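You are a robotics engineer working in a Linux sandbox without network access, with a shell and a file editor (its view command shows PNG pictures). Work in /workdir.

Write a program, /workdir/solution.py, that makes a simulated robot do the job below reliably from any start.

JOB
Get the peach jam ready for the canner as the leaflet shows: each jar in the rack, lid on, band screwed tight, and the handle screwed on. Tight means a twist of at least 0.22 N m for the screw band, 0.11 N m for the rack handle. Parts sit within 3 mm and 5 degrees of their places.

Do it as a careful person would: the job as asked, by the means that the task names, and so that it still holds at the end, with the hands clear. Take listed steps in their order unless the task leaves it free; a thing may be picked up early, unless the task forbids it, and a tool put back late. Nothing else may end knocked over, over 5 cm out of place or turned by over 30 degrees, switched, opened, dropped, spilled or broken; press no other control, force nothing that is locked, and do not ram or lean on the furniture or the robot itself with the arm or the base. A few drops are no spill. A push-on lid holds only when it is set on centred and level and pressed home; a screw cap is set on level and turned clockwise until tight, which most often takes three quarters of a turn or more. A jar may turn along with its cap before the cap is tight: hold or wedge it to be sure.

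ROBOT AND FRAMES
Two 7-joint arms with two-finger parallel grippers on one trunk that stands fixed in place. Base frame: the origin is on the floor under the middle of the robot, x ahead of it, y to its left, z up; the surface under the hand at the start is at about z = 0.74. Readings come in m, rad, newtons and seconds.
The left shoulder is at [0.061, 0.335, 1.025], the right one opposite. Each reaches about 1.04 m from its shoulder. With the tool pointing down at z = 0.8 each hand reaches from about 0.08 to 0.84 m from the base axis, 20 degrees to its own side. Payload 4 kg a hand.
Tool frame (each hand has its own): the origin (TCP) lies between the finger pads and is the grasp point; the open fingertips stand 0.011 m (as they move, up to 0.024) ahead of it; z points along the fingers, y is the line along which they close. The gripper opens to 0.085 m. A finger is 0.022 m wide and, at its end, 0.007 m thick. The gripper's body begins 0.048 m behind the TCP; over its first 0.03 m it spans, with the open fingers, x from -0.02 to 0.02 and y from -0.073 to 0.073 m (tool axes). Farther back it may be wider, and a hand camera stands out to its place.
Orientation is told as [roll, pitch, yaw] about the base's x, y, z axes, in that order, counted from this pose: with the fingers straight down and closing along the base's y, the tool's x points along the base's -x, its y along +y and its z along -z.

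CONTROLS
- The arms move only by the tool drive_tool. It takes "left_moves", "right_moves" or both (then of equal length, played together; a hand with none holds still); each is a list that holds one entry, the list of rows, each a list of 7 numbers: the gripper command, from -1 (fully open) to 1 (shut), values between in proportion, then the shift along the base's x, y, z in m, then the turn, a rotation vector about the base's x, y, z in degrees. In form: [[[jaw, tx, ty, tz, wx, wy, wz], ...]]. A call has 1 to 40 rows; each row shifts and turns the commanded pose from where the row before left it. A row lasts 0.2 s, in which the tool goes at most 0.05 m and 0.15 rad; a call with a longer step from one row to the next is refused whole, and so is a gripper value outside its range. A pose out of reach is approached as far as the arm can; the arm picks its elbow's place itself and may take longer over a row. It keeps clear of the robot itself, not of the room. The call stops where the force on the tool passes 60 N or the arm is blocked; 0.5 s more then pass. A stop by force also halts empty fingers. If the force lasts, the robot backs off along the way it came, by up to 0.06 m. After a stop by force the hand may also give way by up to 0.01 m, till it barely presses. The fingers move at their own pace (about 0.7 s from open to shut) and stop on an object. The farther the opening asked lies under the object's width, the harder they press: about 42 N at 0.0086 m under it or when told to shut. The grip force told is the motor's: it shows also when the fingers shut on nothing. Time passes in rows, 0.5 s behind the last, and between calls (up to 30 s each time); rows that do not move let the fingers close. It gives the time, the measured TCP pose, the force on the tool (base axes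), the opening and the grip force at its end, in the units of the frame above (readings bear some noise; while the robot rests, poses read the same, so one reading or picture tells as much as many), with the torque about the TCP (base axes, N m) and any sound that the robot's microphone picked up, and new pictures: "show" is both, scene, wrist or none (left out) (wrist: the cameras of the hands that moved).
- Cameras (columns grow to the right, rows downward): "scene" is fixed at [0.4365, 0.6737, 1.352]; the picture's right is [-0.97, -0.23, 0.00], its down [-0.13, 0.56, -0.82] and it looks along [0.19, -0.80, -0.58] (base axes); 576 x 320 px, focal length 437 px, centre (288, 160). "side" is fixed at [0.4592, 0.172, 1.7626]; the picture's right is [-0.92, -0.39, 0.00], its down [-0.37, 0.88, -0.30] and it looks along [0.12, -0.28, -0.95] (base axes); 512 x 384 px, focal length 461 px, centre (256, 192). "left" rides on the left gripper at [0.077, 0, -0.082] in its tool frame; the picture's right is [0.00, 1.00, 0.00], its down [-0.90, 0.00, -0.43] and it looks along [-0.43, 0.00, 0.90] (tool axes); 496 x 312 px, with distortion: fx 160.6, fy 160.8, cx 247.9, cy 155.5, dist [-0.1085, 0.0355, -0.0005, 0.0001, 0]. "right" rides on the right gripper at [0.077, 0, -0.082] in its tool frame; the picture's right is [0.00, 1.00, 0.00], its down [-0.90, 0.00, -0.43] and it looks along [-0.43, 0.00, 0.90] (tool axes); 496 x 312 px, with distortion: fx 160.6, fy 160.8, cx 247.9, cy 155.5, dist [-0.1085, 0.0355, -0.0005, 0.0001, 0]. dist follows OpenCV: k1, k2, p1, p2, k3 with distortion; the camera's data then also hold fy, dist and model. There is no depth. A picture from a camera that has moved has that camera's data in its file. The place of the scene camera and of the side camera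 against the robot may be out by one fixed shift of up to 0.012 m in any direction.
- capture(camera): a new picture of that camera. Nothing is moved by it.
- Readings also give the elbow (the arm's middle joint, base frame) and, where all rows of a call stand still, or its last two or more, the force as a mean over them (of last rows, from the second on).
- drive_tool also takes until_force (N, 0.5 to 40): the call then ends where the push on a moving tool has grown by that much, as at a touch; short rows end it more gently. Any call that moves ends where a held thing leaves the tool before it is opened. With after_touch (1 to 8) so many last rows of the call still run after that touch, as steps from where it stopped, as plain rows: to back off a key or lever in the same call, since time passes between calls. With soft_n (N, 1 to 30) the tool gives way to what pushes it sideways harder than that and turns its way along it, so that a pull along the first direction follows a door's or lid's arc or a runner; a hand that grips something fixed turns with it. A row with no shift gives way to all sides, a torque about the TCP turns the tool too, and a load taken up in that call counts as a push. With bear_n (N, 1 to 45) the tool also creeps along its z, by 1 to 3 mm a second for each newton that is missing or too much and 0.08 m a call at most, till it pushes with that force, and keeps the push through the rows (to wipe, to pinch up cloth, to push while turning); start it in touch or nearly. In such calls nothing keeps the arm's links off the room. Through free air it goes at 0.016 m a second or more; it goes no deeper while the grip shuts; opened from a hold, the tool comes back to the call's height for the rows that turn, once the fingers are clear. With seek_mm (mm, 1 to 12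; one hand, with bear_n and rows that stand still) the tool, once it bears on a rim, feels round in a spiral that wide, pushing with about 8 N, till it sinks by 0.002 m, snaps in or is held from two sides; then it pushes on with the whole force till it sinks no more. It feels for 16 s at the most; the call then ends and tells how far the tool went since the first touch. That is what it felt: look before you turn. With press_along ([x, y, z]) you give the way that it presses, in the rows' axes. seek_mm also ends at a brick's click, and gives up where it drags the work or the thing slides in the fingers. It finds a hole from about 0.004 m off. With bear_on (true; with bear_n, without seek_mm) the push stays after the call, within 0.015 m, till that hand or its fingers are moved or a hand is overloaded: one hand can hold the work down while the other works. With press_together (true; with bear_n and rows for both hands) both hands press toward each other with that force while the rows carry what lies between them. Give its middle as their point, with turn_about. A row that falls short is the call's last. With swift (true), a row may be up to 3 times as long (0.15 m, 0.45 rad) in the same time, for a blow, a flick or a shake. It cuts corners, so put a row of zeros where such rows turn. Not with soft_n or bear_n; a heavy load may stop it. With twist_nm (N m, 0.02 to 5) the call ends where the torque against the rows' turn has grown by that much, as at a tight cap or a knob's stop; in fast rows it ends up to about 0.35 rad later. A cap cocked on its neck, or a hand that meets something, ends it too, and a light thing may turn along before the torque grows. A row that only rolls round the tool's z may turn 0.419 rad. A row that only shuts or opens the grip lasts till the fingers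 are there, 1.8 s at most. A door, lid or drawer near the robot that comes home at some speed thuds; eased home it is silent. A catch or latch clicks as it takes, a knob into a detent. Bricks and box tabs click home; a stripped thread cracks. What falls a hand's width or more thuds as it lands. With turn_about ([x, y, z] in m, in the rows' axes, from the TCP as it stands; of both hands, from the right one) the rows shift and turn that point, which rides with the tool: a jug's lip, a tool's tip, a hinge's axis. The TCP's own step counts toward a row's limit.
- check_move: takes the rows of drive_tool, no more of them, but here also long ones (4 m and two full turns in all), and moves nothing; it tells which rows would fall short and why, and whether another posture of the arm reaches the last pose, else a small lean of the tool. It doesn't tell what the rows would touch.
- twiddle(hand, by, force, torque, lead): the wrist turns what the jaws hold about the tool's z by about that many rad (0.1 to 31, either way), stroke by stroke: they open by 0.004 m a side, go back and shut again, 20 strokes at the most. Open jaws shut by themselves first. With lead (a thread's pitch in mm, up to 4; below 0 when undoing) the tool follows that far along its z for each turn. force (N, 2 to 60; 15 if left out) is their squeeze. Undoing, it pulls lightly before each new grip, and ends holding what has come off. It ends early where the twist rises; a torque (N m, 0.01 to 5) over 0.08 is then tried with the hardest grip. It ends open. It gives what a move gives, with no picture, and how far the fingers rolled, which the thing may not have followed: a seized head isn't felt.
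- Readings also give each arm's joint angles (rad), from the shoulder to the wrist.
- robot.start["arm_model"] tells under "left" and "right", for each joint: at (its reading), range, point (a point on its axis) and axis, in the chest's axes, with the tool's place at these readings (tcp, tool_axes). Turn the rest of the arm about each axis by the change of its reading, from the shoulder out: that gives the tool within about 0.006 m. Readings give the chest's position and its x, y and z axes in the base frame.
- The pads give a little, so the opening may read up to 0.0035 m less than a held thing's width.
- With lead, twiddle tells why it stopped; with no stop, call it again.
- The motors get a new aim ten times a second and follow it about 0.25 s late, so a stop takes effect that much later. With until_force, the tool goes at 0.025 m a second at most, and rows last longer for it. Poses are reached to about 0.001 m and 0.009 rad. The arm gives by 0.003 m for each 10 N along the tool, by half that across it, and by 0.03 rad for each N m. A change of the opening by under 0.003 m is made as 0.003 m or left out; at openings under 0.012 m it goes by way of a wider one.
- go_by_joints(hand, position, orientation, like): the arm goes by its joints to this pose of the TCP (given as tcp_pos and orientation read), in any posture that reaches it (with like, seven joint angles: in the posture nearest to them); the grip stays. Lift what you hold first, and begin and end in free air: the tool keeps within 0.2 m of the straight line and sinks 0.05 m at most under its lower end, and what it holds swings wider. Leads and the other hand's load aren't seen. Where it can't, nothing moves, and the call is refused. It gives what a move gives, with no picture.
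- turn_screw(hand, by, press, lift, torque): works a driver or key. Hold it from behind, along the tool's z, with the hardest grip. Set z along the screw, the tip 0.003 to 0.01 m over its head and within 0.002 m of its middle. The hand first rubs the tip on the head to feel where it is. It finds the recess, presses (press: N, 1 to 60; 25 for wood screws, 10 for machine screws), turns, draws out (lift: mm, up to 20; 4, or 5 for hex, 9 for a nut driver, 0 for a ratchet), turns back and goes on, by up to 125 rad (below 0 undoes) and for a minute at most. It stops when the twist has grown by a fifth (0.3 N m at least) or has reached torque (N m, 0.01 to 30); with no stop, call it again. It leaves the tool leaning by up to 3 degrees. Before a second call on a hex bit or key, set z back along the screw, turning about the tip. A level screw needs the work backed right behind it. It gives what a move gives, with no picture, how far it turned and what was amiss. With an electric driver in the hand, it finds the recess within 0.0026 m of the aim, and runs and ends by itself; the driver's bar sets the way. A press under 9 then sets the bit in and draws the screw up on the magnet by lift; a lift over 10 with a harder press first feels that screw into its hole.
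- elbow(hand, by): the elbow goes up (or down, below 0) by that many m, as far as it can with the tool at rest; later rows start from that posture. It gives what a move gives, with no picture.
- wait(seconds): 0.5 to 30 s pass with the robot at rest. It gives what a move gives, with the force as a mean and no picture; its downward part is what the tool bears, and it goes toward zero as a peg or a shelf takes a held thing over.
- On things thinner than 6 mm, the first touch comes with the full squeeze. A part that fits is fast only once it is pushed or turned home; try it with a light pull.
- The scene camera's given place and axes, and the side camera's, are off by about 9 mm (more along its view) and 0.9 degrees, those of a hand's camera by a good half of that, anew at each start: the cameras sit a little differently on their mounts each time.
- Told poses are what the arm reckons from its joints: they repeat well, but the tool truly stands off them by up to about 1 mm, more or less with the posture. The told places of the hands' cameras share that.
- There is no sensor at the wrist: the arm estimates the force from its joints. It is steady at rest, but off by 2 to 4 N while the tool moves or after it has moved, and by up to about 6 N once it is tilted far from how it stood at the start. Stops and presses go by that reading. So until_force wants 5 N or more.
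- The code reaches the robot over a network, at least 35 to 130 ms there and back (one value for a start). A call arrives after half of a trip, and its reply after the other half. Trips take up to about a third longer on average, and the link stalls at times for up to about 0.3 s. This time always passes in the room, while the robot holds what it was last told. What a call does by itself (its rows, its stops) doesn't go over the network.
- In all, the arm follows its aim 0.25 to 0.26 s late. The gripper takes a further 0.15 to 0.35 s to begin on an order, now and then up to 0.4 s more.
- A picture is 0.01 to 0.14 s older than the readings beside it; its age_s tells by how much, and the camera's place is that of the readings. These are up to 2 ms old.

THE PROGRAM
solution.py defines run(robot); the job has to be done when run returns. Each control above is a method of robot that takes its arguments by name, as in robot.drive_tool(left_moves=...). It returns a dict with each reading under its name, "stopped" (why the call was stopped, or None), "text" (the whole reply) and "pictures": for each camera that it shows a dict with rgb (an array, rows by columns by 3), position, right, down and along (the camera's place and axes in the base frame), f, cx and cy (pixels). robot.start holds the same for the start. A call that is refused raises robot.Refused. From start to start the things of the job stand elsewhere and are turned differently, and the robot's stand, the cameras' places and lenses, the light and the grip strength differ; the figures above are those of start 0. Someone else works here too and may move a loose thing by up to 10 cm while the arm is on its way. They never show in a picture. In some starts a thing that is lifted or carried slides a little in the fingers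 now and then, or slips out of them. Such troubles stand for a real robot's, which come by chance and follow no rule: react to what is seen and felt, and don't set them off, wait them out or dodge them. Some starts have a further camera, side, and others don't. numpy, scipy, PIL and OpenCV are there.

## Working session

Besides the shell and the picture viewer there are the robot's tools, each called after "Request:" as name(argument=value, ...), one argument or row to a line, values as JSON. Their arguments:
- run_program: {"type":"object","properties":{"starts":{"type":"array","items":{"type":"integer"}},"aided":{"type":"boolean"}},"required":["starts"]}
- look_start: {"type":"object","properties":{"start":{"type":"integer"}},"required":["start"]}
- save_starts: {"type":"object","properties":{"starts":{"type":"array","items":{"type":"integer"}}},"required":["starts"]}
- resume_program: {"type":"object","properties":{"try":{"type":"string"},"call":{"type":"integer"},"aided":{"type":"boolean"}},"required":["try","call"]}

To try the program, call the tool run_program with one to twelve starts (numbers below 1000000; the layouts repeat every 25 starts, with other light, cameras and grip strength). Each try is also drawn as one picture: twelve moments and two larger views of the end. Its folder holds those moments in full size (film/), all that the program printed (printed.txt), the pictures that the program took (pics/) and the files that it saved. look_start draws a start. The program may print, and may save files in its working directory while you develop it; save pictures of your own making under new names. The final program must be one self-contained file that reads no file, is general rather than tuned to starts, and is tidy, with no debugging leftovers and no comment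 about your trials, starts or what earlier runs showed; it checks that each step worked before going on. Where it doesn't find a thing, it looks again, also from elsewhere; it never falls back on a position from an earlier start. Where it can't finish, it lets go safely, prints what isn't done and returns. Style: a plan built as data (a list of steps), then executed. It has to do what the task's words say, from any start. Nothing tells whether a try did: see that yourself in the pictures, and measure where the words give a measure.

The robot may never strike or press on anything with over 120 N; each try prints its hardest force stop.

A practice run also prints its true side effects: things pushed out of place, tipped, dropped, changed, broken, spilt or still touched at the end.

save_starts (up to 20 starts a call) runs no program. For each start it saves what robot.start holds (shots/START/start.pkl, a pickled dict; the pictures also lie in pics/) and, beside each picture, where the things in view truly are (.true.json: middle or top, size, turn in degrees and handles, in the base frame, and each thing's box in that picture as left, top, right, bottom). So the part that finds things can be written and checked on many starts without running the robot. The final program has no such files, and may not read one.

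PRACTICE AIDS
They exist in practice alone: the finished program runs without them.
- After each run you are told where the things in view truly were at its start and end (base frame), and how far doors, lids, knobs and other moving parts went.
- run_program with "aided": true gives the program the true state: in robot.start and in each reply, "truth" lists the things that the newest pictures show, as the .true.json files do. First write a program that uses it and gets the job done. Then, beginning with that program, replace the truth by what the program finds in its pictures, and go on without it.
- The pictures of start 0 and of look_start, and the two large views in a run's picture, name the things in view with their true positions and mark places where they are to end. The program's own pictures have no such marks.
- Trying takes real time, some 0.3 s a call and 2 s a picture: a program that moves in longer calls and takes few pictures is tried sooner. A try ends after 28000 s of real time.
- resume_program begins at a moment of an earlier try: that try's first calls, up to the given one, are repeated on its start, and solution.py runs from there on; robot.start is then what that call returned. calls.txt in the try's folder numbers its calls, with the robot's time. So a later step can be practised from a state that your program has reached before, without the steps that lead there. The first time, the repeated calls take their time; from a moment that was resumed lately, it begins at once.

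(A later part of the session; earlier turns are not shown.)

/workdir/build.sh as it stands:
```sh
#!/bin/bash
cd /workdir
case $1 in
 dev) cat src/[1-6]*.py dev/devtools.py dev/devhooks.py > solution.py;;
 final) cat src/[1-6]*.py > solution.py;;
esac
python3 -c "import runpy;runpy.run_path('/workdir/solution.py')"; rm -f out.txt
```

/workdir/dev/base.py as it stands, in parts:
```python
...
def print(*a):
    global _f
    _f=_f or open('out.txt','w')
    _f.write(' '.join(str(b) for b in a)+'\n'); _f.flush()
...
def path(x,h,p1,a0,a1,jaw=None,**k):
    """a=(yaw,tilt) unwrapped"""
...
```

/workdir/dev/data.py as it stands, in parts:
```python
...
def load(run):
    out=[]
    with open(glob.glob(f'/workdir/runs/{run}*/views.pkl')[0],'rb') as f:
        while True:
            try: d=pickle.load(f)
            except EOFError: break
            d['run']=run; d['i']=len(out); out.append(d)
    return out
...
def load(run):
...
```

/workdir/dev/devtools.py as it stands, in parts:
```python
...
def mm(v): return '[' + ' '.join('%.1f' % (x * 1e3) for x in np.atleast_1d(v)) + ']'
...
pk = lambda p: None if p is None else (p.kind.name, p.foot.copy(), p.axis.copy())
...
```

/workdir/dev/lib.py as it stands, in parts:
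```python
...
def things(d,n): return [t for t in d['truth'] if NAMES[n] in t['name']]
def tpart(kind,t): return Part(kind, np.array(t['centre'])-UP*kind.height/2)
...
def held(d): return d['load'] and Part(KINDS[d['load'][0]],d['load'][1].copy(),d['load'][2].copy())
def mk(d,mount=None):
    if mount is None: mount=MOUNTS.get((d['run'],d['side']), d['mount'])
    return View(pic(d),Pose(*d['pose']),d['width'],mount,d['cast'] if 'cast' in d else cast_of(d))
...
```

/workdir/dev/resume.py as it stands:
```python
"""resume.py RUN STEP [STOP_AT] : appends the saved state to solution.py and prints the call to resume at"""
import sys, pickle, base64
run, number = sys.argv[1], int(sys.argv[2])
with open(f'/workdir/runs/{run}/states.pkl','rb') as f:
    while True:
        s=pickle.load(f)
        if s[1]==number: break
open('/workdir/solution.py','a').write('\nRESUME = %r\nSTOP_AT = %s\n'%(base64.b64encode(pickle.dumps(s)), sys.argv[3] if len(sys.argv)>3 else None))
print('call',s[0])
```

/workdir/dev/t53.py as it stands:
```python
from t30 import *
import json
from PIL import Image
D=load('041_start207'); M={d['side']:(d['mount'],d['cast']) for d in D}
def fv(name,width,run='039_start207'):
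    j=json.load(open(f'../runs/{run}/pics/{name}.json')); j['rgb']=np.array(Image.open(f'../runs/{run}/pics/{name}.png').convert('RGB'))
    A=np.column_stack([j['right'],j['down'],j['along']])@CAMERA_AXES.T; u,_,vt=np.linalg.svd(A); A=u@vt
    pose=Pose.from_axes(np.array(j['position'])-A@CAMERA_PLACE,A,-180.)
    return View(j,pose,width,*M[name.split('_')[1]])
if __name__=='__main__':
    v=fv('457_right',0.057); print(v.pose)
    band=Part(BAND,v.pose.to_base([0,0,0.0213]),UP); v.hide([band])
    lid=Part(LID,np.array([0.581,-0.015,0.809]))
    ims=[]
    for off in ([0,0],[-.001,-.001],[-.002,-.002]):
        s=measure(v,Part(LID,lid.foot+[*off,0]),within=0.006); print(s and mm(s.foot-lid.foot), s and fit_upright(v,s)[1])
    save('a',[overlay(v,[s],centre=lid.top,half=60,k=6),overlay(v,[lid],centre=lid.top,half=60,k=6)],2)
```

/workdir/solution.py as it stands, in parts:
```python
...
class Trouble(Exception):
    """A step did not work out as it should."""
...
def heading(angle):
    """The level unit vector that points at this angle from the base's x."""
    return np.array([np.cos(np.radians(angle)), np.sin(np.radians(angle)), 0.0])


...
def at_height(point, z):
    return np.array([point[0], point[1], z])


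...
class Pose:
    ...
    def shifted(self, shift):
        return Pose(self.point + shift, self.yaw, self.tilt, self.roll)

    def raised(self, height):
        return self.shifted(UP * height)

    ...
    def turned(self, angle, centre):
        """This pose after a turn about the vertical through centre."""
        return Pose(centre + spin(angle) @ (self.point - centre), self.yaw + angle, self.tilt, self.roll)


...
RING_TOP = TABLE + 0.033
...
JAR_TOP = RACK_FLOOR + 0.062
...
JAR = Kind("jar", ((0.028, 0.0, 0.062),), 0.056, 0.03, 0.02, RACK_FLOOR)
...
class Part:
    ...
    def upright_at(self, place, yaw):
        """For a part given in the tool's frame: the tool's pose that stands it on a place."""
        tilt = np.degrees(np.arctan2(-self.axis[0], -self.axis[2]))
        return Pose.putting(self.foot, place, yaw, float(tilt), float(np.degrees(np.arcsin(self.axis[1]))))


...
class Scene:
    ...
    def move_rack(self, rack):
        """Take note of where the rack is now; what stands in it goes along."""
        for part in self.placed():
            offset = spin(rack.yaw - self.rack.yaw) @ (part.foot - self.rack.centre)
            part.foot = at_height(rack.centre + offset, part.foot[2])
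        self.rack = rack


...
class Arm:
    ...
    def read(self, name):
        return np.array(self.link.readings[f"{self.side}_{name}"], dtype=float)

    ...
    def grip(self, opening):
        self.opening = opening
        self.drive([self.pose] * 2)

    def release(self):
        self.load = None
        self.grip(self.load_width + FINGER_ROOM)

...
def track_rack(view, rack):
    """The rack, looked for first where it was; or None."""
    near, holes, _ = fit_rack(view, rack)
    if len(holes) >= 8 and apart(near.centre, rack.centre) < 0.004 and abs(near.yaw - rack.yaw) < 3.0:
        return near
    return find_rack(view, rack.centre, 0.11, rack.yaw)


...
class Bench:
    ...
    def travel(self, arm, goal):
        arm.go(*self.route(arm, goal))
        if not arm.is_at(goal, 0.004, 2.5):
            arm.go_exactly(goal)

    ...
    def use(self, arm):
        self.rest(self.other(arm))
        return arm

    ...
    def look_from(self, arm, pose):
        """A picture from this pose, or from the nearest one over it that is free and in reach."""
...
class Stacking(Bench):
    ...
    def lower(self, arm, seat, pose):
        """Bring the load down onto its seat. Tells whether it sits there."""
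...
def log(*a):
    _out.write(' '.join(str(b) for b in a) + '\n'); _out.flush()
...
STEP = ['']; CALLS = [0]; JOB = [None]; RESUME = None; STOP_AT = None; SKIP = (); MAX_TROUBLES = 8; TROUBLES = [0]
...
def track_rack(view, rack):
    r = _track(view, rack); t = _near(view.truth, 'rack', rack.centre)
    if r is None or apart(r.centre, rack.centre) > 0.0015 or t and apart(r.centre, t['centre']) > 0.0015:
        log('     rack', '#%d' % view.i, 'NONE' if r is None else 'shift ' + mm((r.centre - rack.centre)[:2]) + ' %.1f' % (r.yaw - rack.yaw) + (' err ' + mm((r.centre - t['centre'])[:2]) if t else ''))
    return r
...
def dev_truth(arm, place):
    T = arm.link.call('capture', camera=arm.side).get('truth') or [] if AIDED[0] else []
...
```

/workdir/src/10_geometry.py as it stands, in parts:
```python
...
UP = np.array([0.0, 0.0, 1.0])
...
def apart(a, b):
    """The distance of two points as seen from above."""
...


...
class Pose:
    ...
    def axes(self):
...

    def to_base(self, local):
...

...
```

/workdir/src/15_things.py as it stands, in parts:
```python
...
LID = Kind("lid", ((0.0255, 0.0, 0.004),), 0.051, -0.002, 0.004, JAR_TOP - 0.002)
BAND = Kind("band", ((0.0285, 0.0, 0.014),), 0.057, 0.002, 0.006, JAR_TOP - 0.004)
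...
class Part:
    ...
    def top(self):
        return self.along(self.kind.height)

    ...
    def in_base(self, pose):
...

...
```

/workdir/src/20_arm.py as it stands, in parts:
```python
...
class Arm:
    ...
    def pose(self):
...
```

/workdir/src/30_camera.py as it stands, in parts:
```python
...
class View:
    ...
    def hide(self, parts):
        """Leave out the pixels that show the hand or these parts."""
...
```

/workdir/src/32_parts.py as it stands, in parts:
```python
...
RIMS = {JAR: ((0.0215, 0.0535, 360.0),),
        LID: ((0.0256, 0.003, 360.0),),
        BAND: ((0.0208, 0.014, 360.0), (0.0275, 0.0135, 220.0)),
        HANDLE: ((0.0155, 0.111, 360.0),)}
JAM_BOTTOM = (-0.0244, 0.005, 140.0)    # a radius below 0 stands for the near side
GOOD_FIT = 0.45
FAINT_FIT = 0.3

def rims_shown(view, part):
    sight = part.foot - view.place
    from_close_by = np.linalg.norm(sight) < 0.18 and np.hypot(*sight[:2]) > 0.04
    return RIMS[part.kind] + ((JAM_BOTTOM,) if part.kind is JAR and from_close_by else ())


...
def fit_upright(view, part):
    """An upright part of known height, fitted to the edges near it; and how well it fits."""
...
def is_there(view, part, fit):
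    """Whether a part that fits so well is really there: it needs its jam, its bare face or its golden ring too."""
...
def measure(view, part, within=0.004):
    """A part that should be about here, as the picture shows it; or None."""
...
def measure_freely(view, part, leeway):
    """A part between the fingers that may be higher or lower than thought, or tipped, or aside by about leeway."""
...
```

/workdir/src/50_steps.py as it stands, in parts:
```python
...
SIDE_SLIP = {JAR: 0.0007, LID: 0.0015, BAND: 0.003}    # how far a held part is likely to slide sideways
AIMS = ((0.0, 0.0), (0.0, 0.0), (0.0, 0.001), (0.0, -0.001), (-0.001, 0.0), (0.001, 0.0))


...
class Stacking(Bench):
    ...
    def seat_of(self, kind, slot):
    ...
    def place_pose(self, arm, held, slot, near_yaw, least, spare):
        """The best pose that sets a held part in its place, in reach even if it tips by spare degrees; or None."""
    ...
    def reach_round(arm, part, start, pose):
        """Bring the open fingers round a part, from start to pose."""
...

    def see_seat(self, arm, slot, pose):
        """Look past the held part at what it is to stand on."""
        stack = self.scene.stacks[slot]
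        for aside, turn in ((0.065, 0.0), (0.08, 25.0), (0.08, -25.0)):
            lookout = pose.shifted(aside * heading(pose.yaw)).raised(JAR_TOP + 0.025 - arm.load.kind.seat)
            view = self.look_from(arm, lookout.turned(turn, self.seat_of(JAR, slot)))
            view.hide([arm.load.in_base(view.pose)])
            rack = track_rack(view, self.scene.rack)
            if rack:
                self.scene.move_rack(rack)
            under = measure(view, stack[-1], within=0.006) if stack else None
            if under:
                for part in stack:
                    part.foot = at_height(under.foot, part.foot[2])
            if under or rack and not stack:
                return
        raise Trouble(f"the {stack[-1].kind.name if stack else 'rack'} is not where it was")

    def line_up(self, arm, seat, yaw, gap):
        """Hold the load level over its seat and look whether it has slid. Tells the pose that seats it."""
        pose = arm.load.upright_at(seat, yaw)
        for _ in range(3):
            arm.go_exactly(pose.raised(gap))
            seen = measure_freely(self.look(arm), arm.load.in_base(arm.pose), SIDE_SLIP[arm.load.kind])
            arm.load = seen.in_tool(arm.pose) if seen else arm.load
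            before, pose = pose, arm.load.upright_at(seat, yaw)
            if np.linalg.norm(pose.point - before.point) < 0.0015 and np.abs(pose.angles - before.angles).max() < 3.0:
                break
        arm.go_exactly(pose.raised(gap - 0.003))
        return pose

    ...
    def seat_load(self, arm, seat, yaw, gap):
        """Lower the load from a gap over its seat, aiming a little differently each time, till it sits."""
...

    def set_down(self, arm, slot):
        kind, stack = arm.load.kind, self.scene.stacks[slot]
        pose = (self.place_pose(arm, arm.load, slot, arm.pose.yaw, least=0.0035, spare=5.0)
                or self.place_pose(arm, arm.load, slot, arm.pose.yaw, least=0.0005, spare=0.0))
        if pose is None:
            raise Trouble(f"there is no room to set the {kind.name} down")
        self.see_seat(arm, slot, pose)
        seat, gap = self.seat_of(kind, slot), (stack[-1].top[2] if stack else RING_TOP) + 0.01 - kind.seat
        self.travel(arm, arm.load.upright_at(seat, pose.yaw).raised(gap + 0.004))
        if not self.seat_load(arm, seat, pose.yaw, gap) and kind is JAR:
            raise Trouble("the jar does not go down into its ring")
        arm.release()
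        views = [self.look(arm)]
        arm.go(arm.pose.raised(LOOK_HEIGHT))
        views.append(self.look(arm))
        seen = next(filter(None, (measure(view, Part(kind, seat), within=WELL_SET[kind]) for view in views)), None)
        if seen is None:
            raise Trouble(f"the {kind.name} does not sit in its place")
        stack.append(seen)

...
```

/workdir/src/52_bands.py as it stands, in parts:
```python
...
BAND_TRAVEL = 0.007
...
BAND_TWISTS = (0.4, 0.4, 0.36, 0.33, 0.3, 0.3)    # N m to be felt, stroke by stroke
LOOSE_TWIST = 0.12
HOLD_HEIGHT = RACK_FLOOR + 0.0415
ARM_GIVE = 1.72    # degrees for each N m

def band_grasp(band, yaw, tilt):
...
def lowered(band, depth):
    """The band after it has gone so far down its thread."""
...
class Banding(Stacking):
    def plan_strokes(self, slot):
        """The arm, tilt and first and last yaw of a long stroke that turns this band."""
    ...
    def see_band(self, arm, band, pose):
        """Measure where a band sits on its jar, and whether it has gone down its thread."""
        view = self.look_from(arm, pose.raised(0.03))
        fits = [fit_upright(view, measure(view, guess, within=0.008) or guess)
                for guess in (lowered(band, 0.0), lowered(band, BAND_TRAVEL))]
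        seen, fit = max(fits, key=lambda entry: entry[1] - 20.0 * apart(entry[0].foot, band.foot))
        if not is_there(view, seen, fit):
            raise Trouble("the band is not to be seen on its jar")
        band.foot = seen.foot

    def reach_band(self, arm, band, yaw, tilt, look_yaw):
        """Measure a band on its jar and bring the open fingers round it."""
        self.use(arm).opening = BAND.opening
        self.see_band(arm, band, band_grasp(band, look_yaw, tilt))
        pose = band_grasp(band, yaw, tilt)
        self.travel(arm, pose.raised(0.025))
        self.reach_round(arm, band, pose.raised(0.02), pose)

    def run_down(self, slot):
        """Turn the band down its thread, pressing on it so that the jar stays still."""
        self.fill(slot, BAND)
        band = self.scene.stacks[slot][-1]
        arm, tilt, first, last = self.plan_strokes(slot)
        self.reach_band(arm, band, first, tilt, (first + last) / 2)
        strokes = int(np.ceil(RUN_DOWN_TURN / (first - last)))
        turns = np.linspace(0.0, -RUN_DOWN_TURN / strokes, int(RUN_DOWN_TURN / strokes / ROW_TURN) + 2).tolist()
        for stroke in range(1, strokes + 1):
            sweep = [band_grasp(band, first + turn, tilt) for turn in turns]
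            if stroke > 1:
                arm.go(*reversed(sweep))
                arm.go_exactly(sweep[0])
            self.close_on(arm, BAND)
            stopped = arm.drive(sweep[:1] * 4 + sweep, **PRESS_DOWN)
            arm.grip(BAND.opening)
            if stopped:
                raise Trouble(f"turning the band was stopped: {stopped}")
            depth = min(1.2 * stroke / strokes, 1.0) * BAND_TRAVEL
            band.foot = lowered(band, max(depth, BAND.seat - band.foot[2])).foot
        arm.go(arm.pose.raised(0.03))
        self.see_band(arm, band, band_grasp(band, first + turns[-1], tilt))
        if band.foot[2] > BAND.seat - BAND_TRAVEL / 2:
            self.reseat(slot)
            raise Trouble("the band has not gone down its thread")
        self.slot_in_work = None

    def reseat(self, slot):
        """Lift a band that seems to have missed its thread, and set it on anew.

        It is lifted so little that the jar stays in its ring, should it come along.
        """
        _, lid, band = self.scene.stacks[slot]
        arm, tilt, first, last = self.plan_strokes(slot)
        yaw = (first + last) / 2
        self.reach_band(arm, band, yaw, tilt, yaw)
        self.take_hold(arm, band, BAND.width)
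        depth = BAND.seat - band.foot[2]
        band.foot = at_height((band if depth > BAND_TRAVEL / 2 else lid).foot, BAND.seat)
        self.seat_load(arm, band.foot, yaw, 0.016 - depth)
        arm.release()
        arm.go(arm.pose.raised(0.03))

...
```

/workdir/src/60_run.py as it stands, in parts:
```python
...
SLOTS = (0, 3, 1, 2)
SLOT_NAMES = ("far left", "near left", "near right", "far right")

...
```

View /workdir/v/a.png

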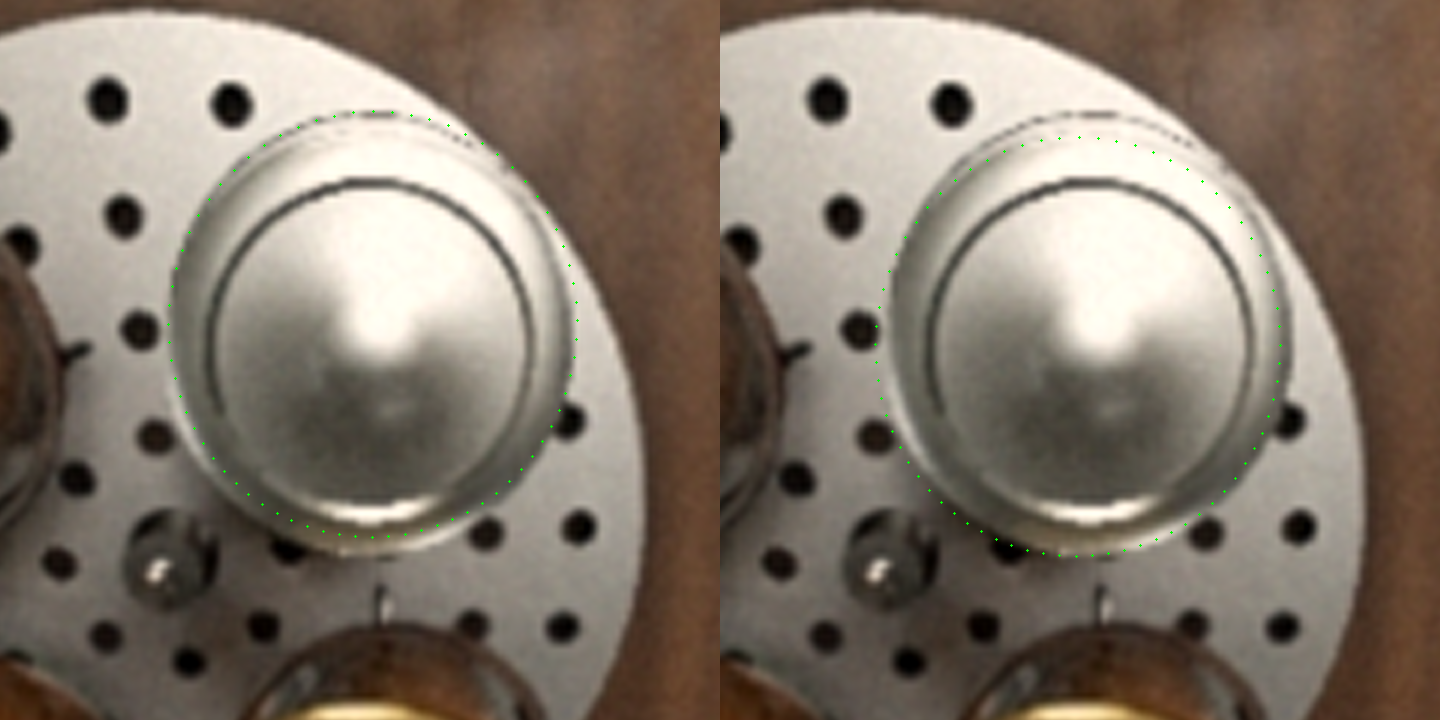

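```bash
cd /workdir/runs; python3 - <<'EOF'
import glob,re,numpy as np,collections
E=collections.defaultdict(list); fails=collections.Counter(); worst=[]
for f in sorted(glob.glob('0[23]?_*/out.txt')):
    if int(f[:3])<27: continue
    n=0
    for l in open(f):
        m=re.search(r'measure see_seat #(\d+) (\w+) ([\d.]+) shift \[(.*?)\] err \[(.*?)\]',l)
        if m:
            e=np.array(m[5].split(),float); E[m[2]].append(np.hypot(*e[:2]))
            if m[2]=='lid' and np.hypot(*e[:2])>1.5: worst.append((f[:-8],m[1],m[3],m[4],m[5]))
        if ' lower False' in l: n+=1
        elif ' lower True' in l or l.startswith('==') or 'TROUBLE' in l:
            if n: fails[n]+=1
            n=0
for k,v in E.items(): print(k,len(v),np.percentile(v,[50,90,99,100]).round(1))
print(fails); print(*worst,sep='\n')
EOF
cat ../dev/data.py
```

```text
jar 184 [0.7 1.3 2.3 2.9]
lid 180 [ 0.8  1.6  2.7 63. ]
Counter({1: 8, 3: 3, 6: 2, 2: 1})
('027_start8', '65', '0.69', '0.1 0.4 0.0', '0.9 2.3 -0.0')
('027_start8', '92', '0.62', '0.3 0.5 0.0', '1.2 2.6 -0.0')
('027_start8', '108', '0.69', '0.5 0.7 0.0', '0.6 1.9 -0.0')
('027_start8', '115', '0.72', '0.8 0.7 0.0', '0.8 2.5 -0.0')
('027_start9', '66', '0.71', '0.1 0.1 0.0', '1.6 1.2 -0.0')
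('029_start11', '88', '0.48', '2.8 -0.1 0.0', '53.9 32.6 -30.0')
('029_start18', '107', '0.78', '-0.2 0.4 0.0', '-0.5 1.7 -0.0')
('029_start19', '72', '0.69', '-0.3 -0.4 0.0', '-1.2 -1.4 -0.0')
('029_start19', '82', '0.66', '0.5 -0.4 0.0', '-0.7 -1.5 -0.0')
('029_start19', '91', '0.47', '-0.7 -0.4 0.0', '-1.6 -0.7 -0.0')
('032_start102', '90', '0.60', '-0.6 -0.2 0.0', '-1.5 0.8 -0.0')
('032_start107', '110', '0.59', '-0.1 -0.4 0.0', '-1.7 -1.1 -0.0')
('034_start111', '82', '0.77', '0.3 -0.0 0.0', '1.5 0.4 -0.0')
('034_start131', '91', '0.49', '-0.5 0.7 0.0', '-1.4 -0.7 -0.0')
('034_start27', '73', '0.84', '0.7 0.1 0.0', '1.3 -1.2 -0.0')
('034_start32', '80', '0.57', '0.5 -0.0 0.0', '0.7 1.6 -0.0')
('034_start45', '90', '0.65', '0.4 -0.1 0.0', '-1.5 0.2 -0.0')
('035_start155', '83', '0.61', '-0.2 -2.5 0.0', '-1.2 -2.0 -0.0')
('035_start155', '96', '0.53', '-0.7 -1.0 0.0', '-1.2 -1.0 -0.0')
('035_start164', '101', '0.57', '-1.1 -0.9 0.0', '-1.6 -1.4 -0.0')
import pickle, glob, numpy as np, cv2, os
np.set_printoptions(precision=4, suppress=True, linewidth=200)
def load(run):
    out=[]
    with open(glob.glob(f'/workdir/runs/{run}*/views.pkl')[0],'rb') as f:
        while True:
            try: d=pickle.load(f)
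            except EOFError: break
            d['run']=run; d['i']=len(out); out.append(d)
    return out
def pic(d): return {**d['pic'],'rgb':cv2.imdecode(d['pic']['rgb'],1)}
def save(name,ims,cols=3):
    h=max(i.shape[0] for i in ims);w=max(i.shape[1] for i in ims)
    rows=(len(ims)+cols-1)//cols
    M=np.zeros((rows*h,cols*w,3),np.uint8)
    for k,i in enumerate(ims):
        if i.ndim==2: i=np.dstack([i]*3)
        M[(k//cols)*h:(k//cols)*h+i.shape[0],(k%cols)*w:(k%cols)*w+i.shape[1]]=np.clip(i,0,255)
    cv2.imwrite('/workdir/v/'+name+'.png',M[...,::-1])
RUNS=['022_start10','023_start1/','023_start2/','023_start7','023_start13','023_start20','023_start22']
RUNS=[r.rstrip('/') for r in RUNS]
def load(run):
    out=[]
    with open(f'/workdir/runs/{run}/views.pkl','rb') as f:
        while True:
            try: d=pickle.load(f)
            except EOFError: break
            d['run']=run; d['i']=len(out); out.append(d)
    return out
```

```bash
cd /workdir/dev; cat > t54.py <<'EOF'
from t30 import *
import os, pickle as pk
if not os.path.exists('/tmp/lids.pkl'):
    S=[]
    for r in sorted(glob.glob('../runs/0[23]?_*/views.pkl')):
        run=r.split('/')[2]
        if not 29<=int(run[:3])<=35: continue
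        try: D=load(run)
        except Exception as e: continue
        for d in D:
            if 'see_seat' in d['tag'] and d['load'] and d['load'][0]=='band':
                m=__import__('re').search(r'(far left|near left|near right|far right)',d['step'])
                slot=("far left","near left","near right","far right").index(m[1]); st=d['state']['stacks'][slot]
                T=things(d,'lid')
                if len(st)<2 or not T: continue
                t=min(T,key=lambda t:apart(t['centre'],st[-1][1]))
                if apart(t['centre'],st[-1][1])<0.008: S.append((d,np.array(st[-1][1]),np.array(t['centre'])))
    pk.dump(S,open('/tmp/lids.pkl','wb'))
S=pk.load(open('/tmp/lids.pkl','rb'))
V=[]
for d,p,c in S:
    v=mk(d,d['mount']); v.hide([held(d).in_base(v.pose)]); V.append((v,p,c,d))
from t53 import fv
v=fv('457_right',0.057); v.hide([Part(BAND,v.pose.to_base([0,0,0.0213]),UP)]); bad=v
def test(rims):
    RIMS[LID]=rims; E=[];F=[]
    for v,p,c,d in V:
        s=measure(v,Part(LID,p),within=0.006)
        if s: E.append((s.foot-c)@v.pose.axes[:,:2]); F.append(fit_upright(v,s)[1])
    E=np.array(E); n=np.hypot(*E.T); b=measure(bad,Part(LID,np.array([0.580,-0.015,0.809])),within=0.006)
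    print(rims[1:],len(E),'/',len(V),'mean',mm(E.mean(0)),'sd',mm(E.std(0)),mm(np.percentile(n,[50,90,97,100])),'fit',np.percentile(F,[2,50]).round(2),'bad',b and mm(b.foot[:2]))
if __name__=='__main__':
    O=RIMS[LID][0]
    test((O,))
    for r in (0.0195,0.020,0.0205,0.021):
        test((O,(r,0.003,360.)))
EOF
time python3 t54.py
```

```text
() 138 / 138 mean [-0.4 -0.0] sd [0.8 0.7] [0.8 1.8 2.2 5.0] fit [0.47 0.68] bad [578.7 -17.4]
((0.0195, 0.003, 360.0),) 138 / 138 mean [-0.4 -0.1] sd [0.6 0.6] [0.8 1.5 1.8 2.2] fit [0.44 0.64] bad [579.4 -15.2]
((0.02, 0.003, 360.0),) 138 / 138 mean [-0.3 -0.0] sd [0.8 0.9] [1.1 1.9 2.2 3.0] fit [0.4  0.54] bad [580.2 -14.8]
((0.0205, 0.003, 360.0),) 138 / 138 mean [-0.4 -0.0] sd [0.7 0.8] [0.9 1.7 2.0 2.5] fit [0.41 0.6 ] bad [580.3 -14.9]
((0.021, 0.003, 360.0),) 138 / 138 mean [-0.5 -0.1] sd [0.6 0.6] [0.8 1.7 1.9 2.9] fit [0.48 0.68] bad [579.5 -15.0]
real	0m58.914s
user	0m51.585s
sys	0m1.521s
```

```bash
cd /workdir/dev; cat > t55.py <<'EOF'
from t54 import *
O=RIMS[LID][0]
for rs in ((0.019,),(0.0213,),(0.0193,0.0212),(0.019,0.0214)):
    test((O,*[(r,0.003,360.) for r in rs]))
for h in (0.002,0.004):
    test((O,*[(r,h,360.) for r in (0.0193,0.0212)]))
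EOF
python3 t55.py
```

```text
((0.019, 0.003, 360.0),) 138 / 138 mean [-0.5 -0.0] sd [0.6 0.6] [0.8 1.5 1.9 2.4] fit [0.54 0.7 ] bad [579.5 -15.4]
((0.0213, 0.003, 360.0),) 138 / 138 mean [-0.5 -0.1] sd [0.6 0.6] [0.8 1.6 1.9 3.0] fit [0.45 0.65] bad [579.5 -14.8]
((0.0193, 0.003, 360.0), (0.0212, 0.003, 360.0)) 138 / 138 mean [-0.5 -0.1] sd [0.6 0.6] [0.7 1.5 1.9 2.4] fit [0.47 0.67] bad [579.5 -15.2]
((0.019, 0.003, 360.0), (0.0214, 0.003, 360.0)) 138 / 138 mean [-0.5 -0.1] sd [0.6 0.6] [0.8 1.6 1.9 2.4] fit [0.45 0.58] bad [579.5 -15.4]
((0.0193, 0.002, 360.0), (0.0212, 0.002, 360.0)) 138 / 138 mean [-0.4 -0.1] sd [0.6 0.6] [0.8 1.5 1.8 2.3] fit [0.49 0.69] bad [579.5 -15.1]
((0.0193, 0.004, 360.0), (0.0212, 0.004, 360.0)) 138 / 138 mean [-0.5 -0.1] sd [0.6 0.6] [0.8 1.5 2.0 2.4] fit [0.43 0.64] bad [579.4 -15.3]
```

```bash
cd /workdir/dev; cat > t56.py <<'EOF'
from t30 import *
import collections, sys
from multiprocessing import Pool
G=fit_upright.__globals__; old=G['rims_shown']
def new(view,part):
    near=np.linalg.norm(part.foot-view.place)<0.18
    return old(view,part)+(((0.019,0.003,360.),) if part.kind is LID and near else ())
def one(run):
    out=[]; rng=np.random.default_rng(0)
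    for d in load(run):
        if ' lid ' not in d['step']: continue
        tag=d['tag'].split('<'); tag=next((t for t in tag if t in('see_part','pick','line_up','lower','set_down','see_seat')),None)
        T=things(d,'lid')
        if tag in(None,'see_seat') or not T: continue
        v=mk(d,d['mount']); t=min(T,key=lambda t:apart(t['centre'],v.pose.to_base([0,0,0.02]))); p=tpart(LID,t)
        if apart(p.foot,v.pose.point)>0.03: continue
        prior=held(d).in_base(v.pose) if tag=='line_up' else Part(LID,p.foot+[*rng.normal(0,0.001,2),0])
        row=[]
        for f in (old,new):
            G['rims_shown']=f
            s=measure(v,prior,within=0.012 if tag=='see_part' else 0.0045) if tag in('see_part','set_down') else measure_freely(v,prior,{'pick':0.005,'line_up':0.0015,'lower':0.003}[tag])
            row.append([np.nan]*4 if s is None else [apart(s.top,p.top)*1e3,abs(s.top[2]-p.top[2])*1e3,abs(s.lean-t['tilt']),fit_upright(v,s)[1]])
        out.append((tag,row,np.linalg.norm(p.foot-v.place)))
    return out
runs=[r.split('/')[2] for r in sorted(glob.glob('../runs/03[2-5]_*/views.pkl'))]
with Pool(4) as P: R=sum(P.map(one,runs),[])
for tag in ('see_part','pick','line_up','lower','set_down'):
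    A=np.array([r for t,r,_ in R if t==tag]); print(tag,len(A),'dist %.2f'%np.median([x for t,_,x in R if t==tag]))
    for k in (0,1): print('   none',np.isnan(A[:,k,0]).sum(),*[n+' '+str(np.nanpercentile(A[:,k,j],[50,95,100]).round(1)) for j,n in enumerate(('xy','z','lean'))],'fit',np.nanpercentile(A[:,k,3],[1,50]).round(2))
EOF
nproc; time OMP_NUM_THREADS=1 OPENBLAS_NUM_THREADS=1 python3 t56.py
```

```text
2
see_part 110 dist 0.19
   none 0 xy [0.7 1.9 2.5] z [0. 0. 0.] lean [0. 0. 0.] fit [0.38 0.56]
   none 0 xy [0.7 1.7 2.5] z [0. 0. 0.] lean [0. 0. 0.] fit [0.38 0.56]
pick 110 dist 0.13
   none 0 xy [0.7 1.3 3.2] z [0.  0.9 1.5] lean [0.  2.4 4.6] fit [0.57 0.76]
   none 0 xy [0.7 1.3 1.6] z [0.  0.5 1. ] lean [0.  3.  5.1] fit [0.53 0.66]
line_up 120 dist 0.13
   none 0 xy [0.8 1.6 1.9] z [0.3 2.  2.6] lean [0.5 1.8 2.5] fit [0.61 0.8 ]
   none 0 xy [0.7 1.8 2.6] z [0.3 2.  3.3] lean [0.6 1.8 3. ] fit [0.47 0.64]
lower 117 dist 0.13
   none 0 xy [0.8 1.6 2.1] z [ 0.   2.2 13.1] lean [0.2 2.3 4.8] fit [0.56 0.78]
   none 0 xy [0.7 1.5 2.4] z [0.  2.  2.8] lean [0.  2.  2.6] fit [0.47 0.65]
set_down 216 dist 0.15
   none 0 xy [0.9 1.9 4. ] z [0. 0. 0.] lean [0. 0. 0.] fit [0.42 0.68]
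   none 0 xy [0.8 1.9 4. ] z [0. 0. 0.] lean [0. 0. 0.] fit [0.41 0.62]
real	3m31.536s
user	5m58.066s
sys	0m4.776s
```

```bash
cd /workdir/runs; for f in 02[7-9]_*/out.txt 03[0-5]_*/out.txt; do n=$(grep -c ' lower False' $f); [ $n -ge 2 ] && echo $f $n; done; f=$(grep -c ' lower False' 02[7-9]_*/out.txt 03[0-5]_*/out.txt | awk -F: '$2>=6{print $1}'); for g in $f; do echo "#### $g"; grep -B2 -A1 ' lower False' $g | grep -v '^--\|exact' | cut -c1-135 | head -24; done
```

```text
027_start21/out.txt 3
029_start1/out.txt 4
029_start11/out.txt 6
034_start48/out.txt 3
035_start153/out.txt 8
#### 029_start11/out.txt
     feel lower short [10.9] left [180.   0.  -0.] F [-0.2  0.   2. ] w 0.0569
     measure_freely lower #90 band 0.34 NONE, prior err [2.9 -0.4 -21.0] lean 0/32
     lower False off [0.3 -0.7 10.6] F [-1.  -1.   4.6]
     measure_freely line_up #91 band 0.34 NONE, prior err [3.1 0.5 -9.4] lean 0/32
     feel lower short [10.3] left [180.  -0.   0.] F [0.  1.5 1.1] w 0.0569
     measure_freely lower #92 band 0.38 NONE, prior err [2.9 0.6 -20.0] lean 0/32
     lower False off [0.8 0.2 10.2] F [-1.5  1.8  5.3]
     measure_freely line_up #93 band 0.34 NONE, prior err [2.4 1.0 -9.6] lean 0/32
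     feel lower short [10.5] left [180.  -0.  -0.] F [ 0.   1.2 -1.3] w 0.0569
     measure_freely lower #94 band 0.35 NONE, prior err [2.9 1.6 -20.0] lean 0/32
     lower False off [0.4 -0.6 10.3] F [-3.9  2.1  6.9]
     measure_freely line_up #95 band 0.32 NONE, prior err [2.5 1.3 -10.2] lean 0/32
     feel lower short [10.8] left [180.  -0.  -0.] F [ 1.   0.3 -0.2] w 0.0569
     measure_freely lower #96 band 0.25 NONE, prior err [1.9 0.6 -21.0] lean 0/32
     lower False off [-0.7 1.0 10.7] F [-2.3 -2.8  5.8]
     measure_freely line_up #97 band 0.36 NONE, prior err [2.7 0.7 -9.9] lean 0/32
     feel lower short [10.8] left [180.   0.  -0.] F [ 1.9  0.4 -0.6] w 0.0569
     measure_freely lower #98 band 0.25 NONE, prior err [1.9 0.6 -21.0] lean 0/31
     lower False off [-0.2 0.1 10.7] F [-0.7  1.   6.1]
     measure_freely line_up #99 band 0.34 NONE, prior err [2.5 0.6 -10.0] lean 0/31
     feel lower short [9.8] left [180.  -0.   0.] F [ 0.7 -0.1  1.6] w 0.0569
     measure_freely lower #100 band 0.25 NONE, prior err [3.9 1.6 -20.0] lean 0/31
     lower False off [0.5 0.4 9.6] F [-0.4 -2.   5.9]
     measure set_down #101 band 0.33 NONE, prior err [36.9 3.6 0.0] lean 0/48
#### 035_start153/out.txt
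     feel lower short [3.0] right [-210.    1.   -0.] F [-0.8 -0.8  2. ] w 0.0499
     measure_freely lower #67 lid 0.85 shift [0.8 0.3 3.6] err [2.2 -0.1 2.6] lean 1/2
     lower False off [-0.1 -0.3 3.0] F [-0.8 -0.8  2. ]
     measure_freely line_up #68 lid 0.86 shift [0.3 0.1 0.0] err [1.6 -0.2 1.9] lean 0/2
     feel lower short [3.4] right [-210.    1.   -0.] F [-0.3 -0.7  1. ] w 0.0499
     measure_freely lower #69 lid 0.87 shift [0.3 0.4 4.3] err [1.6 -0.0 3.3] lean 1/2
     lower False off [0.5 -0.3 3.4] F [-0.3 -0.7  1. ]
     measure_freely line_up #70 lid 0.86 shift [0.1 0.1 0.0] err [0.9 0.1 2.2] lean 0/2
     feel lower short [3.1] right [-210.    1.    0.] F [0.1 0.  1.8] w 0.0499
     measure_freely lower #71 lid 0.86 shift [-0.2 -0.4 3.3] err [1.2 0.2 2.3] lean 1/2
     lower False off [-0.1 -0.8 3.1] F [0.1 0.  1.8]
     feel lower short [3.1] right [-210.    1.    0.] F [-0.1 -1.1  1. ] w 0.0499
     measure_freely lower #73 lid 0.85 shift [-0.3 0.8 3.1] err [1.1 -0.6 2.1] lean 0/2
     lower False off [0.5 0.4 3.1] F [-0.1 -1.1  1. ]
     measure_freely line_up #74 lid 0.87 shift [-0.0 0.0 0.0] err [1.7 -0.9 2.2] lean 0/2
     feel lower short [3.0] right [-210.    1.    0.] F [-0.1 -0.8  1.1] w 0.0499
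     measure_freely lower #75 lid 0.86 shift [1.5 -0.6 3.6] err [1.9 -1.0 2.6] lean 1/2
     lower False off [-0.4 -0.3 3.0] F [-0.1 -0.8  1.1]
     measure_freely line_up #76 lid 0.85 shift [0.0 -0.1 0.0] err [1.5 -0.2 1.8] lean 1/2
     feel lower short [3.3] right [-210.    1.    0.] F [-0.3 -0.4  2. ] w 0.0499
     measure_freely lower #77 lid 0.85 shift [-0.2 0.7 4.0] err [2.2 -0.7 3.0] lean 1/2
     lower False off [-0.1 -0.4 3.2] F [-0.3 -0.4  2. ]
     measure <genexpr> #78 lid 0.83 shift [-2.2 1.4 0.0] err [0.2 0.0 -0.0] lean 0/0
     feel lower short [4.1] right [-160.  -17.   -0.] F [0.7 0.3 2.5] w 0.0569
```

```bash
cd /workdir; python3 - <<'EOF'
def sub(p,a,b):
    s=open(p).read(); assert s.count(a)==1,(p,a,s.count(a)); open(p,'w').write(s.replace(a,b))
sub('src/32_parts.py','''JAM_BOTTOM = (-0.0244, 0.005, 140.0)    # a radius below 0 stands for the near side
''','''JAM_BOTTOM = (-0.0244, 0.005, 140.0)    # a radius below 0 stands for the near side
LID_DISH = (0.019, 0.003, 360.0)
''')
sub('src/32_parts.py','''    sight = part.foot - view.place
    from_close_by = np.linalg.norm(sight) < 0.18 and np.hypot(*sight[:2]) > 0.04
    return RIMS[part.kind] + ((JAM_BOTTOM,) if part.kind is JAR and from_close_by else ())
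''','''    distance, from_above = np.linalg.norm(part.foot - view.place), apart(part.foot, view.place) < 0.04
    if part.kind is JAR and distance < 0.18 and not from_above:
        return RIMS[JAR] + (JAM_BOTTOM,)
    if part.kind is LID and distance < 0.15 and from_above:
        return RIMS[LID] + (LID_DISH,)
    return RIMS[part.kind]
''')
p='src/50_steps.py'
sub(p,'''AIMS = ((0.0, 0.0), (0.0, 0.0), (0.0, 0.001), (0.0, -0.001), (-0.001, 0.0), (0.001, 0.0))
''','''AIMS = ((0.0, 0.0), (0.0, 0.0), (0.0, 0.0013), (0.0, -0.0013), (-0.0013, 0.0), (0.0013, 0.0))
LOOKOUTS = ((0.065, 0.0), (0.08, 25.0), (0.08, -25.0))    # how far beside a seat, and how far round it
''')
s=open(p).read(); a=s.index('    def see_seat('); b=s.index('    def line_up(')
s=s[:a]+'''    def see_seat(self, arm, slot, pose, aside, turn):
        """Look past the held part at what it is to stand on. Tells whether that was seen."""
        stack = self.scene.stacks[slot]
        lookout = pose.shifted(aside * heading(pose.yaw)).raised(JAR_TOP + 0.025 - arm.load.kind.seat)
        view = self.look_from(arm, lookout.turned(turn, self.seat_of(JAR, slot)))
        view.hide([arm.load.in_base(view.pose)])
        rack = track_rack(view, self.scene.rack)
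        if rack:
            self.scene.move_rack(rack)
        under = measure(view, stack[-1], within=0.006) if stack else None
        for part in stack if under else ():
            part.foot = at_height(under.foot, part.foot[2])
        return bool(under if stack else rack)

'''+s[b:]
a=s.index('    def set_down('); b=s.index('        arm.release()\n        views')
s=s[:a]+'''    def bring_to_seat(self, arm, slot, pose):
        """Measure the seat and lower the load onto it, from a new look each time, till it sits.

        Only a lid may be left without that: it cannot jam, and the look that follows tells whether it sits.
        """
        kind, stack, lowered_once = arm.load.kind, self.scene.stacks[slot], False
        gap = (stack[-1].top[2] if stack else RING_TOP) + 0.01 - kind.seat
        for lookout in LOOKOUTS:
            if self.see_seat(arm, slot, pose, *lookout):
                seat, lowered_once = self.seat_of(kind, slot), True
                self.travel(arm, arm.load.upright_at(seat, pose.yaw).raised(gap + 0.004))
                if self.seat_load(arm, seat, pose.yaw, gap) or kind is LID:
                    return seat
        raise Trouble(f"the {kind.name} does not go down into its place" if lowered_once
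                      else f"the {stack[-1].kind.name if stack else 'rack'} is not where it was")

    def set_down(self, arm, slot):
        kind, stack = arm.load.kind, self.scene.stacks[slot]
        pose = (self.place_pose(arm, arm.load, slot, arm.pose.yaw, least=0.0035, spare=5.0)
                or self.place_pose(arm, arm.load, slot, arm.pose.yaw, least=0.0005, spare=0.0))
        if pose is None:
            raise Trouble(f"there is no room to set the {kind.name} down")
        seat = self.bring_to_seat(arm, slot, pose)
'''+s[b:]
s=s.replace('''        """Measure the seat and lower the load onto it, from a new look each time, till it sits.

        Only a lid may be left without that: it cannot jam, and the look that follows tells whether it sits.
        """
        kind, stack, lowered_once = arm.load.kind, self.scene.stacks[slot], False
''','''        """Measure the seat and lower the load onto it, after a new look each time, till it sits. Tells the seat.

        A lid cannot jam, so it is left there even in doubt: the look that follows tells whether it sits.
        """
        kind, stack = arm.load.kind, self.scene.stacks[slot]
''').replace("seat, lowered_once = self.seat_of(kind, slot), True","seat = self.seat_of(kind, slot)").replace('''        raise Trouble(f"the {kind.name} does not go down into its place" if lowered_once
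                      else f"the {stack[-1].kind.name if stack else 'rack'} is not where it was")
''','''        raise Trouble(f"the {kind.name} finds no seat on the {stack[-1].kind.name if stack else 'rack'}")
''')
open(p,'w').write(s)
p='src/52_bands.py'
sub(p,'''        """Measure where a band sits on its jar, and whether it has gone down its thread."""''','''        """Measure where a band sits on its jar, and how far down its thread. Tells whether it shows as level."""''')
sub(p,'''        if not is_there(view, seen, fit):
            raise Trouble("the band is not to be seen on its jar")
        band.foot = seen.foot

    def reach_band(self, arm, band, yaw, tilt, look_yaw):
        """Measure a band on its jar and bring the open fingers round it."""
        self.use(arm).opening = BAND.opening
        self.see_band(arm, band, band_grasp(band, look_yaw, tilt))
''','''        if not is_there(view, seen, fit):
            return False
        band.foot = seen.foot
        return True

    def settle(self, slot):
        """Pinch a band that may hang askew from three sides, round its jar's axis, so that it drops over the neck."""
        _, lid, band = self.scene.stacks[slot]
        band.foot = at_height(lid.foot, BAND.seat)
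        arm, tilt, first, last = self.plan_strokes(slot)
        self.use(arm).opening = PINCH_OPENING
        for yaw in np.linspace(first, last, 5)[1:4].tolist():
            pose = band_grasp(lowered(band, BAND_TRAVEL), yaw, tilt)
            self.travel(arm, pose.raised(0.035))
            self.reach_round(arm, band, pose.raised(0.035), pose)
            arm.grip(BAND.width - 0.002)
            arm.grip(PINCH_OPENING)

    def reach_band(self, arm, slot, yaw, tilt, look_yaw):
        """Measure a band on its jar and bring the open fingers round it."""
        band = self.scene.stacks[slot][-1]
        self.use(arm).opening = BAND.opening
        if not self.see_band(arm, band, band_grasp(band, look_yaw, tilt)):
            self.settle(slot)
            raise Trouble("the band did not show as level on its jar")
''')
sub(p,'self.reach_band(arm, band, first, tilt','self.reach_band(arm, slot, first, tilt')
sub(p,'self.reach_band(arm, band, yaw, tilt, yaw)','self.reach_band(arm, slot, yaw, tilt, yaw)')
sub(p,'''        self.see_band(arm, band, band_grasp(band, first + turns[-1], tilt))
''','''        if not self.see_band(arm, band, band_grasp(band, first + turns[-1], tilt)):
            raise Trouble("the band is not to be seen on its jar")
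''')
sub(p,'''LOOSE_TWIST = 0.12
''','''LOOSE_TWIST = 0.12
PINCH_OPENING = 0.078
''')
EOF
cat > dev/fake.py <<'EOF'
"""fake.py CALL STEP WITH_BAND: state for resuming 039_start207"""
import sys,pickle,base64,numpy as np
call,step,withband=map(int,sys.argv[1:4])
with open('/workdir/runs/041_start207/states.pkl','rb') as f:
    while True:
        s=pickle.load(f)
        if s[1]==15: break
st=s[2]; UP=np.array([0,0,1.])
st['rack']=(np.array([0.625,0.023,0.749]),-5.0)
P=[(0.672,0.0615),(0.587,0.07),(0.5787,-0.0174) if withband else (0.580,-0.015),(0.664,-0.022)]
st['stacks']=[[('jar',np.array([*p,0.749]),UP),('lid',np.array([*p,0.809]),UP)]+([('band',np.array([*p,0.800]),UP)] if k!=2 else []) for k,p in enumerate(P)]
st['loose']=[p for p in st['loose'] if p[0]=='handle']
if withband: st['stacks'][2].append(('band',np.array([0.577,-0.018,0.807]),UP))
else: st['loose'].append(('band',np.array([0.665,-0.408,0.74]),UP))
st['arms']=[(o if k==0 else 0.071,m,c) for k,(o,m,c) in enumerate(st['arms'])]
open('/workdir/solution.py','a').write('\nRESUME = %r\nSTOP_AT = 23\n'%base64.b64encode(pickle.dumps((call,step,st))))
EOF
./build.sh dev; python3 dev/fake.py 484 22 1; cat >> solution.py <<'EOF'
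_g = Arm.grip
def _gg(self, o):
    _g(self, o)
    if sys._getframe(1).f_code.co_name == 'settle': log('   pinch', o, self.width, self.read('wrist_force'), dev_truth(self, np.array([0.58,-0.015,0.81])))
Arm.grip = _gg
EOF
```

```text
(no output)
```

Request:
resume_program(
  try="039_start207",
  call=484,
  aided=true,
)

```text
start 207: the program ran to its end; ended at 765 s after 31 calls; force stops 0; side effects: none; picture: runs/042_start207/film.png
truly, at the start (base frame, m): small canning rack middle [0.623, 0.023, 0.757], turned -95.0 degrees; little peach jam jar middle [0.6, 0.295, 0.775], turned -90.0 degrees; flat canning lid middle [0.487, -0.172, 0.763], turned -90.0 degrees; little peach jam jar middle [0.6, 0.205, 0.775], turned -90.0 degrees; flat canning lid middle [0.487, -0.25, 0.763], turned -90.0 degrees; little peach jam jar middle [0.51, 0.295, 0.775], turned -90.0 degrees; flat canning lid middle [0.565, -0.172, 0.763], turned -90.0 degrees; little peach jam jar middle [0.51, 0.205, 0.775], turned -90.0 degrees; flat canning lid middle [0.565, -0.25, 0.763], turned -90.0 degrees; screw band middle [0.665, -0.408, 0.747], turned -77.0 degrees; screw band middle [0.545, -0.341, 0.755], turned -72.0 degrees; screw band middle [0.643, -0.172, 0.755], turned -90.0 degrees; screw band middle [0.643, -0.25, 0.755], turned -90.0 degrees; rack handle middle [0.711, -0.272, 0.758], turned 46.0 degrees; blue enamel jar tray middle [0.555, 0.25, 0.745], turned -90.0 degrees; lid drying board middle [0.565, -0.25, 0.753], turned -90.0 degrees
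truly, at the end (base frame, m): small canning rack middle [0.625, 0.023, 0.757], turned -95.0 degrees; little peach jam jar middle [0.587, 0.069, 0.78], turned 154.0 degrees; flat canning lid middle [0.664, -0.022, 0.811], turned 141.0 degrees; little peach jam jar middle [0.581, -0.015, 0.78], turned -178.0 degrees; flat canning lid middle [0.672, 0.06, 0.811], turned 154.0 degrees; little peach jam jar middle [0.672, 0.061, 0.78], turned 152.0 degrees; flat canning lid middle [0.587, 0.07, 0.811], turned 153.0 degrees; little peach jam jar middle [0.664, -0.022, 0.78], turned -161.0 degrees; flat canning lid middle [0.581, -0.015, 0.811], turned 152.0 degrees; screw band middle [0.581, -0.015, 0.807], turned -18.0 degrees; screw band middle [0.672, 0.061, 0.807], turned -51.0 degrees; screw band middle [0.587, 0.069, 0.807], turned -27.0 degrees; screw band middle [0.664, -0.022, 0.807], turned -29.0 degrees; rack handle middle [0.707, -0.268, 0.758], turned 114.0 degrees; water bottle middle [0.55, 0.71, 0.906], turned 90.0 degrees; blue enamel jar tray middle [0.555, 0.25, 0.745], turned -90.0 degrees
The jars are ready for the canner.
```

```bash
cd /workdir; d=$(ls -dt runs/* | head -1); echo $d; cat $d/out.txt | cut -c1-220
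```

```text
runs/042_start207
== 22 screw the near right band down call 484 t 691.3 cpu 1
     plan_strokes right (0.0, -60.0, -280.0)
     measure see_band #0 band 0.86 shift [3.3 3.1 0.0] err [0.3 0.1 1.0] lean 0/0
     measure see_band #0 band 0.59 shift [-1.7 2.3 0.0] err [-4.7 -0.7 -6.0] lean 0/0
     see_band z 0.821
     exact run_down right [0.2 1.4 0.2]0.2 [-0.1 -0.6 0.3]0.3 [-0.1 -0.9 -0.6]0.2 [0.7 1.1 0.7]0.3 j [ 0.3  1.  -0.5  1.1  0.4  1.1  1.3]
     measure see_band #1 band 0.67 shift [-0.5 -4.9 0.0] err [-1.2 -4.8 7.0] lean 0/0
     measure see_band #1 band 0.76 shift [0.3 0.0 0.0] err [-0.4 0.1 -0.0] lean 0/0
     see_band z 0.814
```

```bash
cd /workdir; cat > dev/askew.py <<'EOF'

_g = Arm.grip
def _gg(self, o):
    _g(self, o)
    if sys._getframe(1).f_code.co_name == 'settle' and o > 0.07: log('   pinch', round(self.pose.yaw), dev_truth(self, self.pose.point))
Arm.grip = _gg
_sl = Stacking.seat_load; DONE = set(); RNG = np.random.default_rng(SEED)
def _bad(self, arm, seat, yaw, gap):
    if arm.load.kind is not BAND or self.slot_in_work in DONE: return _sl(self, arm, seat, yaw, gap)
    off = OFFS[len(DONE)] * heading(RNG.uniform(0, 360)); DONE.add(self.slot_in_work)
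    self.lower(arm, seat, self.line_up(arm, seat + off, yaw, gap)); arm.release(); log('ASKEW', mm(off), dev_truth(arm, seat))
    return True
Stacking.seat_load = _bad
MAX_TROUBLES = 14
EOF
./build.sh dev; python3 dev/resume.py 041_start207 15 23; echo "SEED=1; OFFS=(0.004,0.005,0.0035,0.007)" >> solution.py; cat dev/askew.py >> solution.py
```

```text
call 253
```

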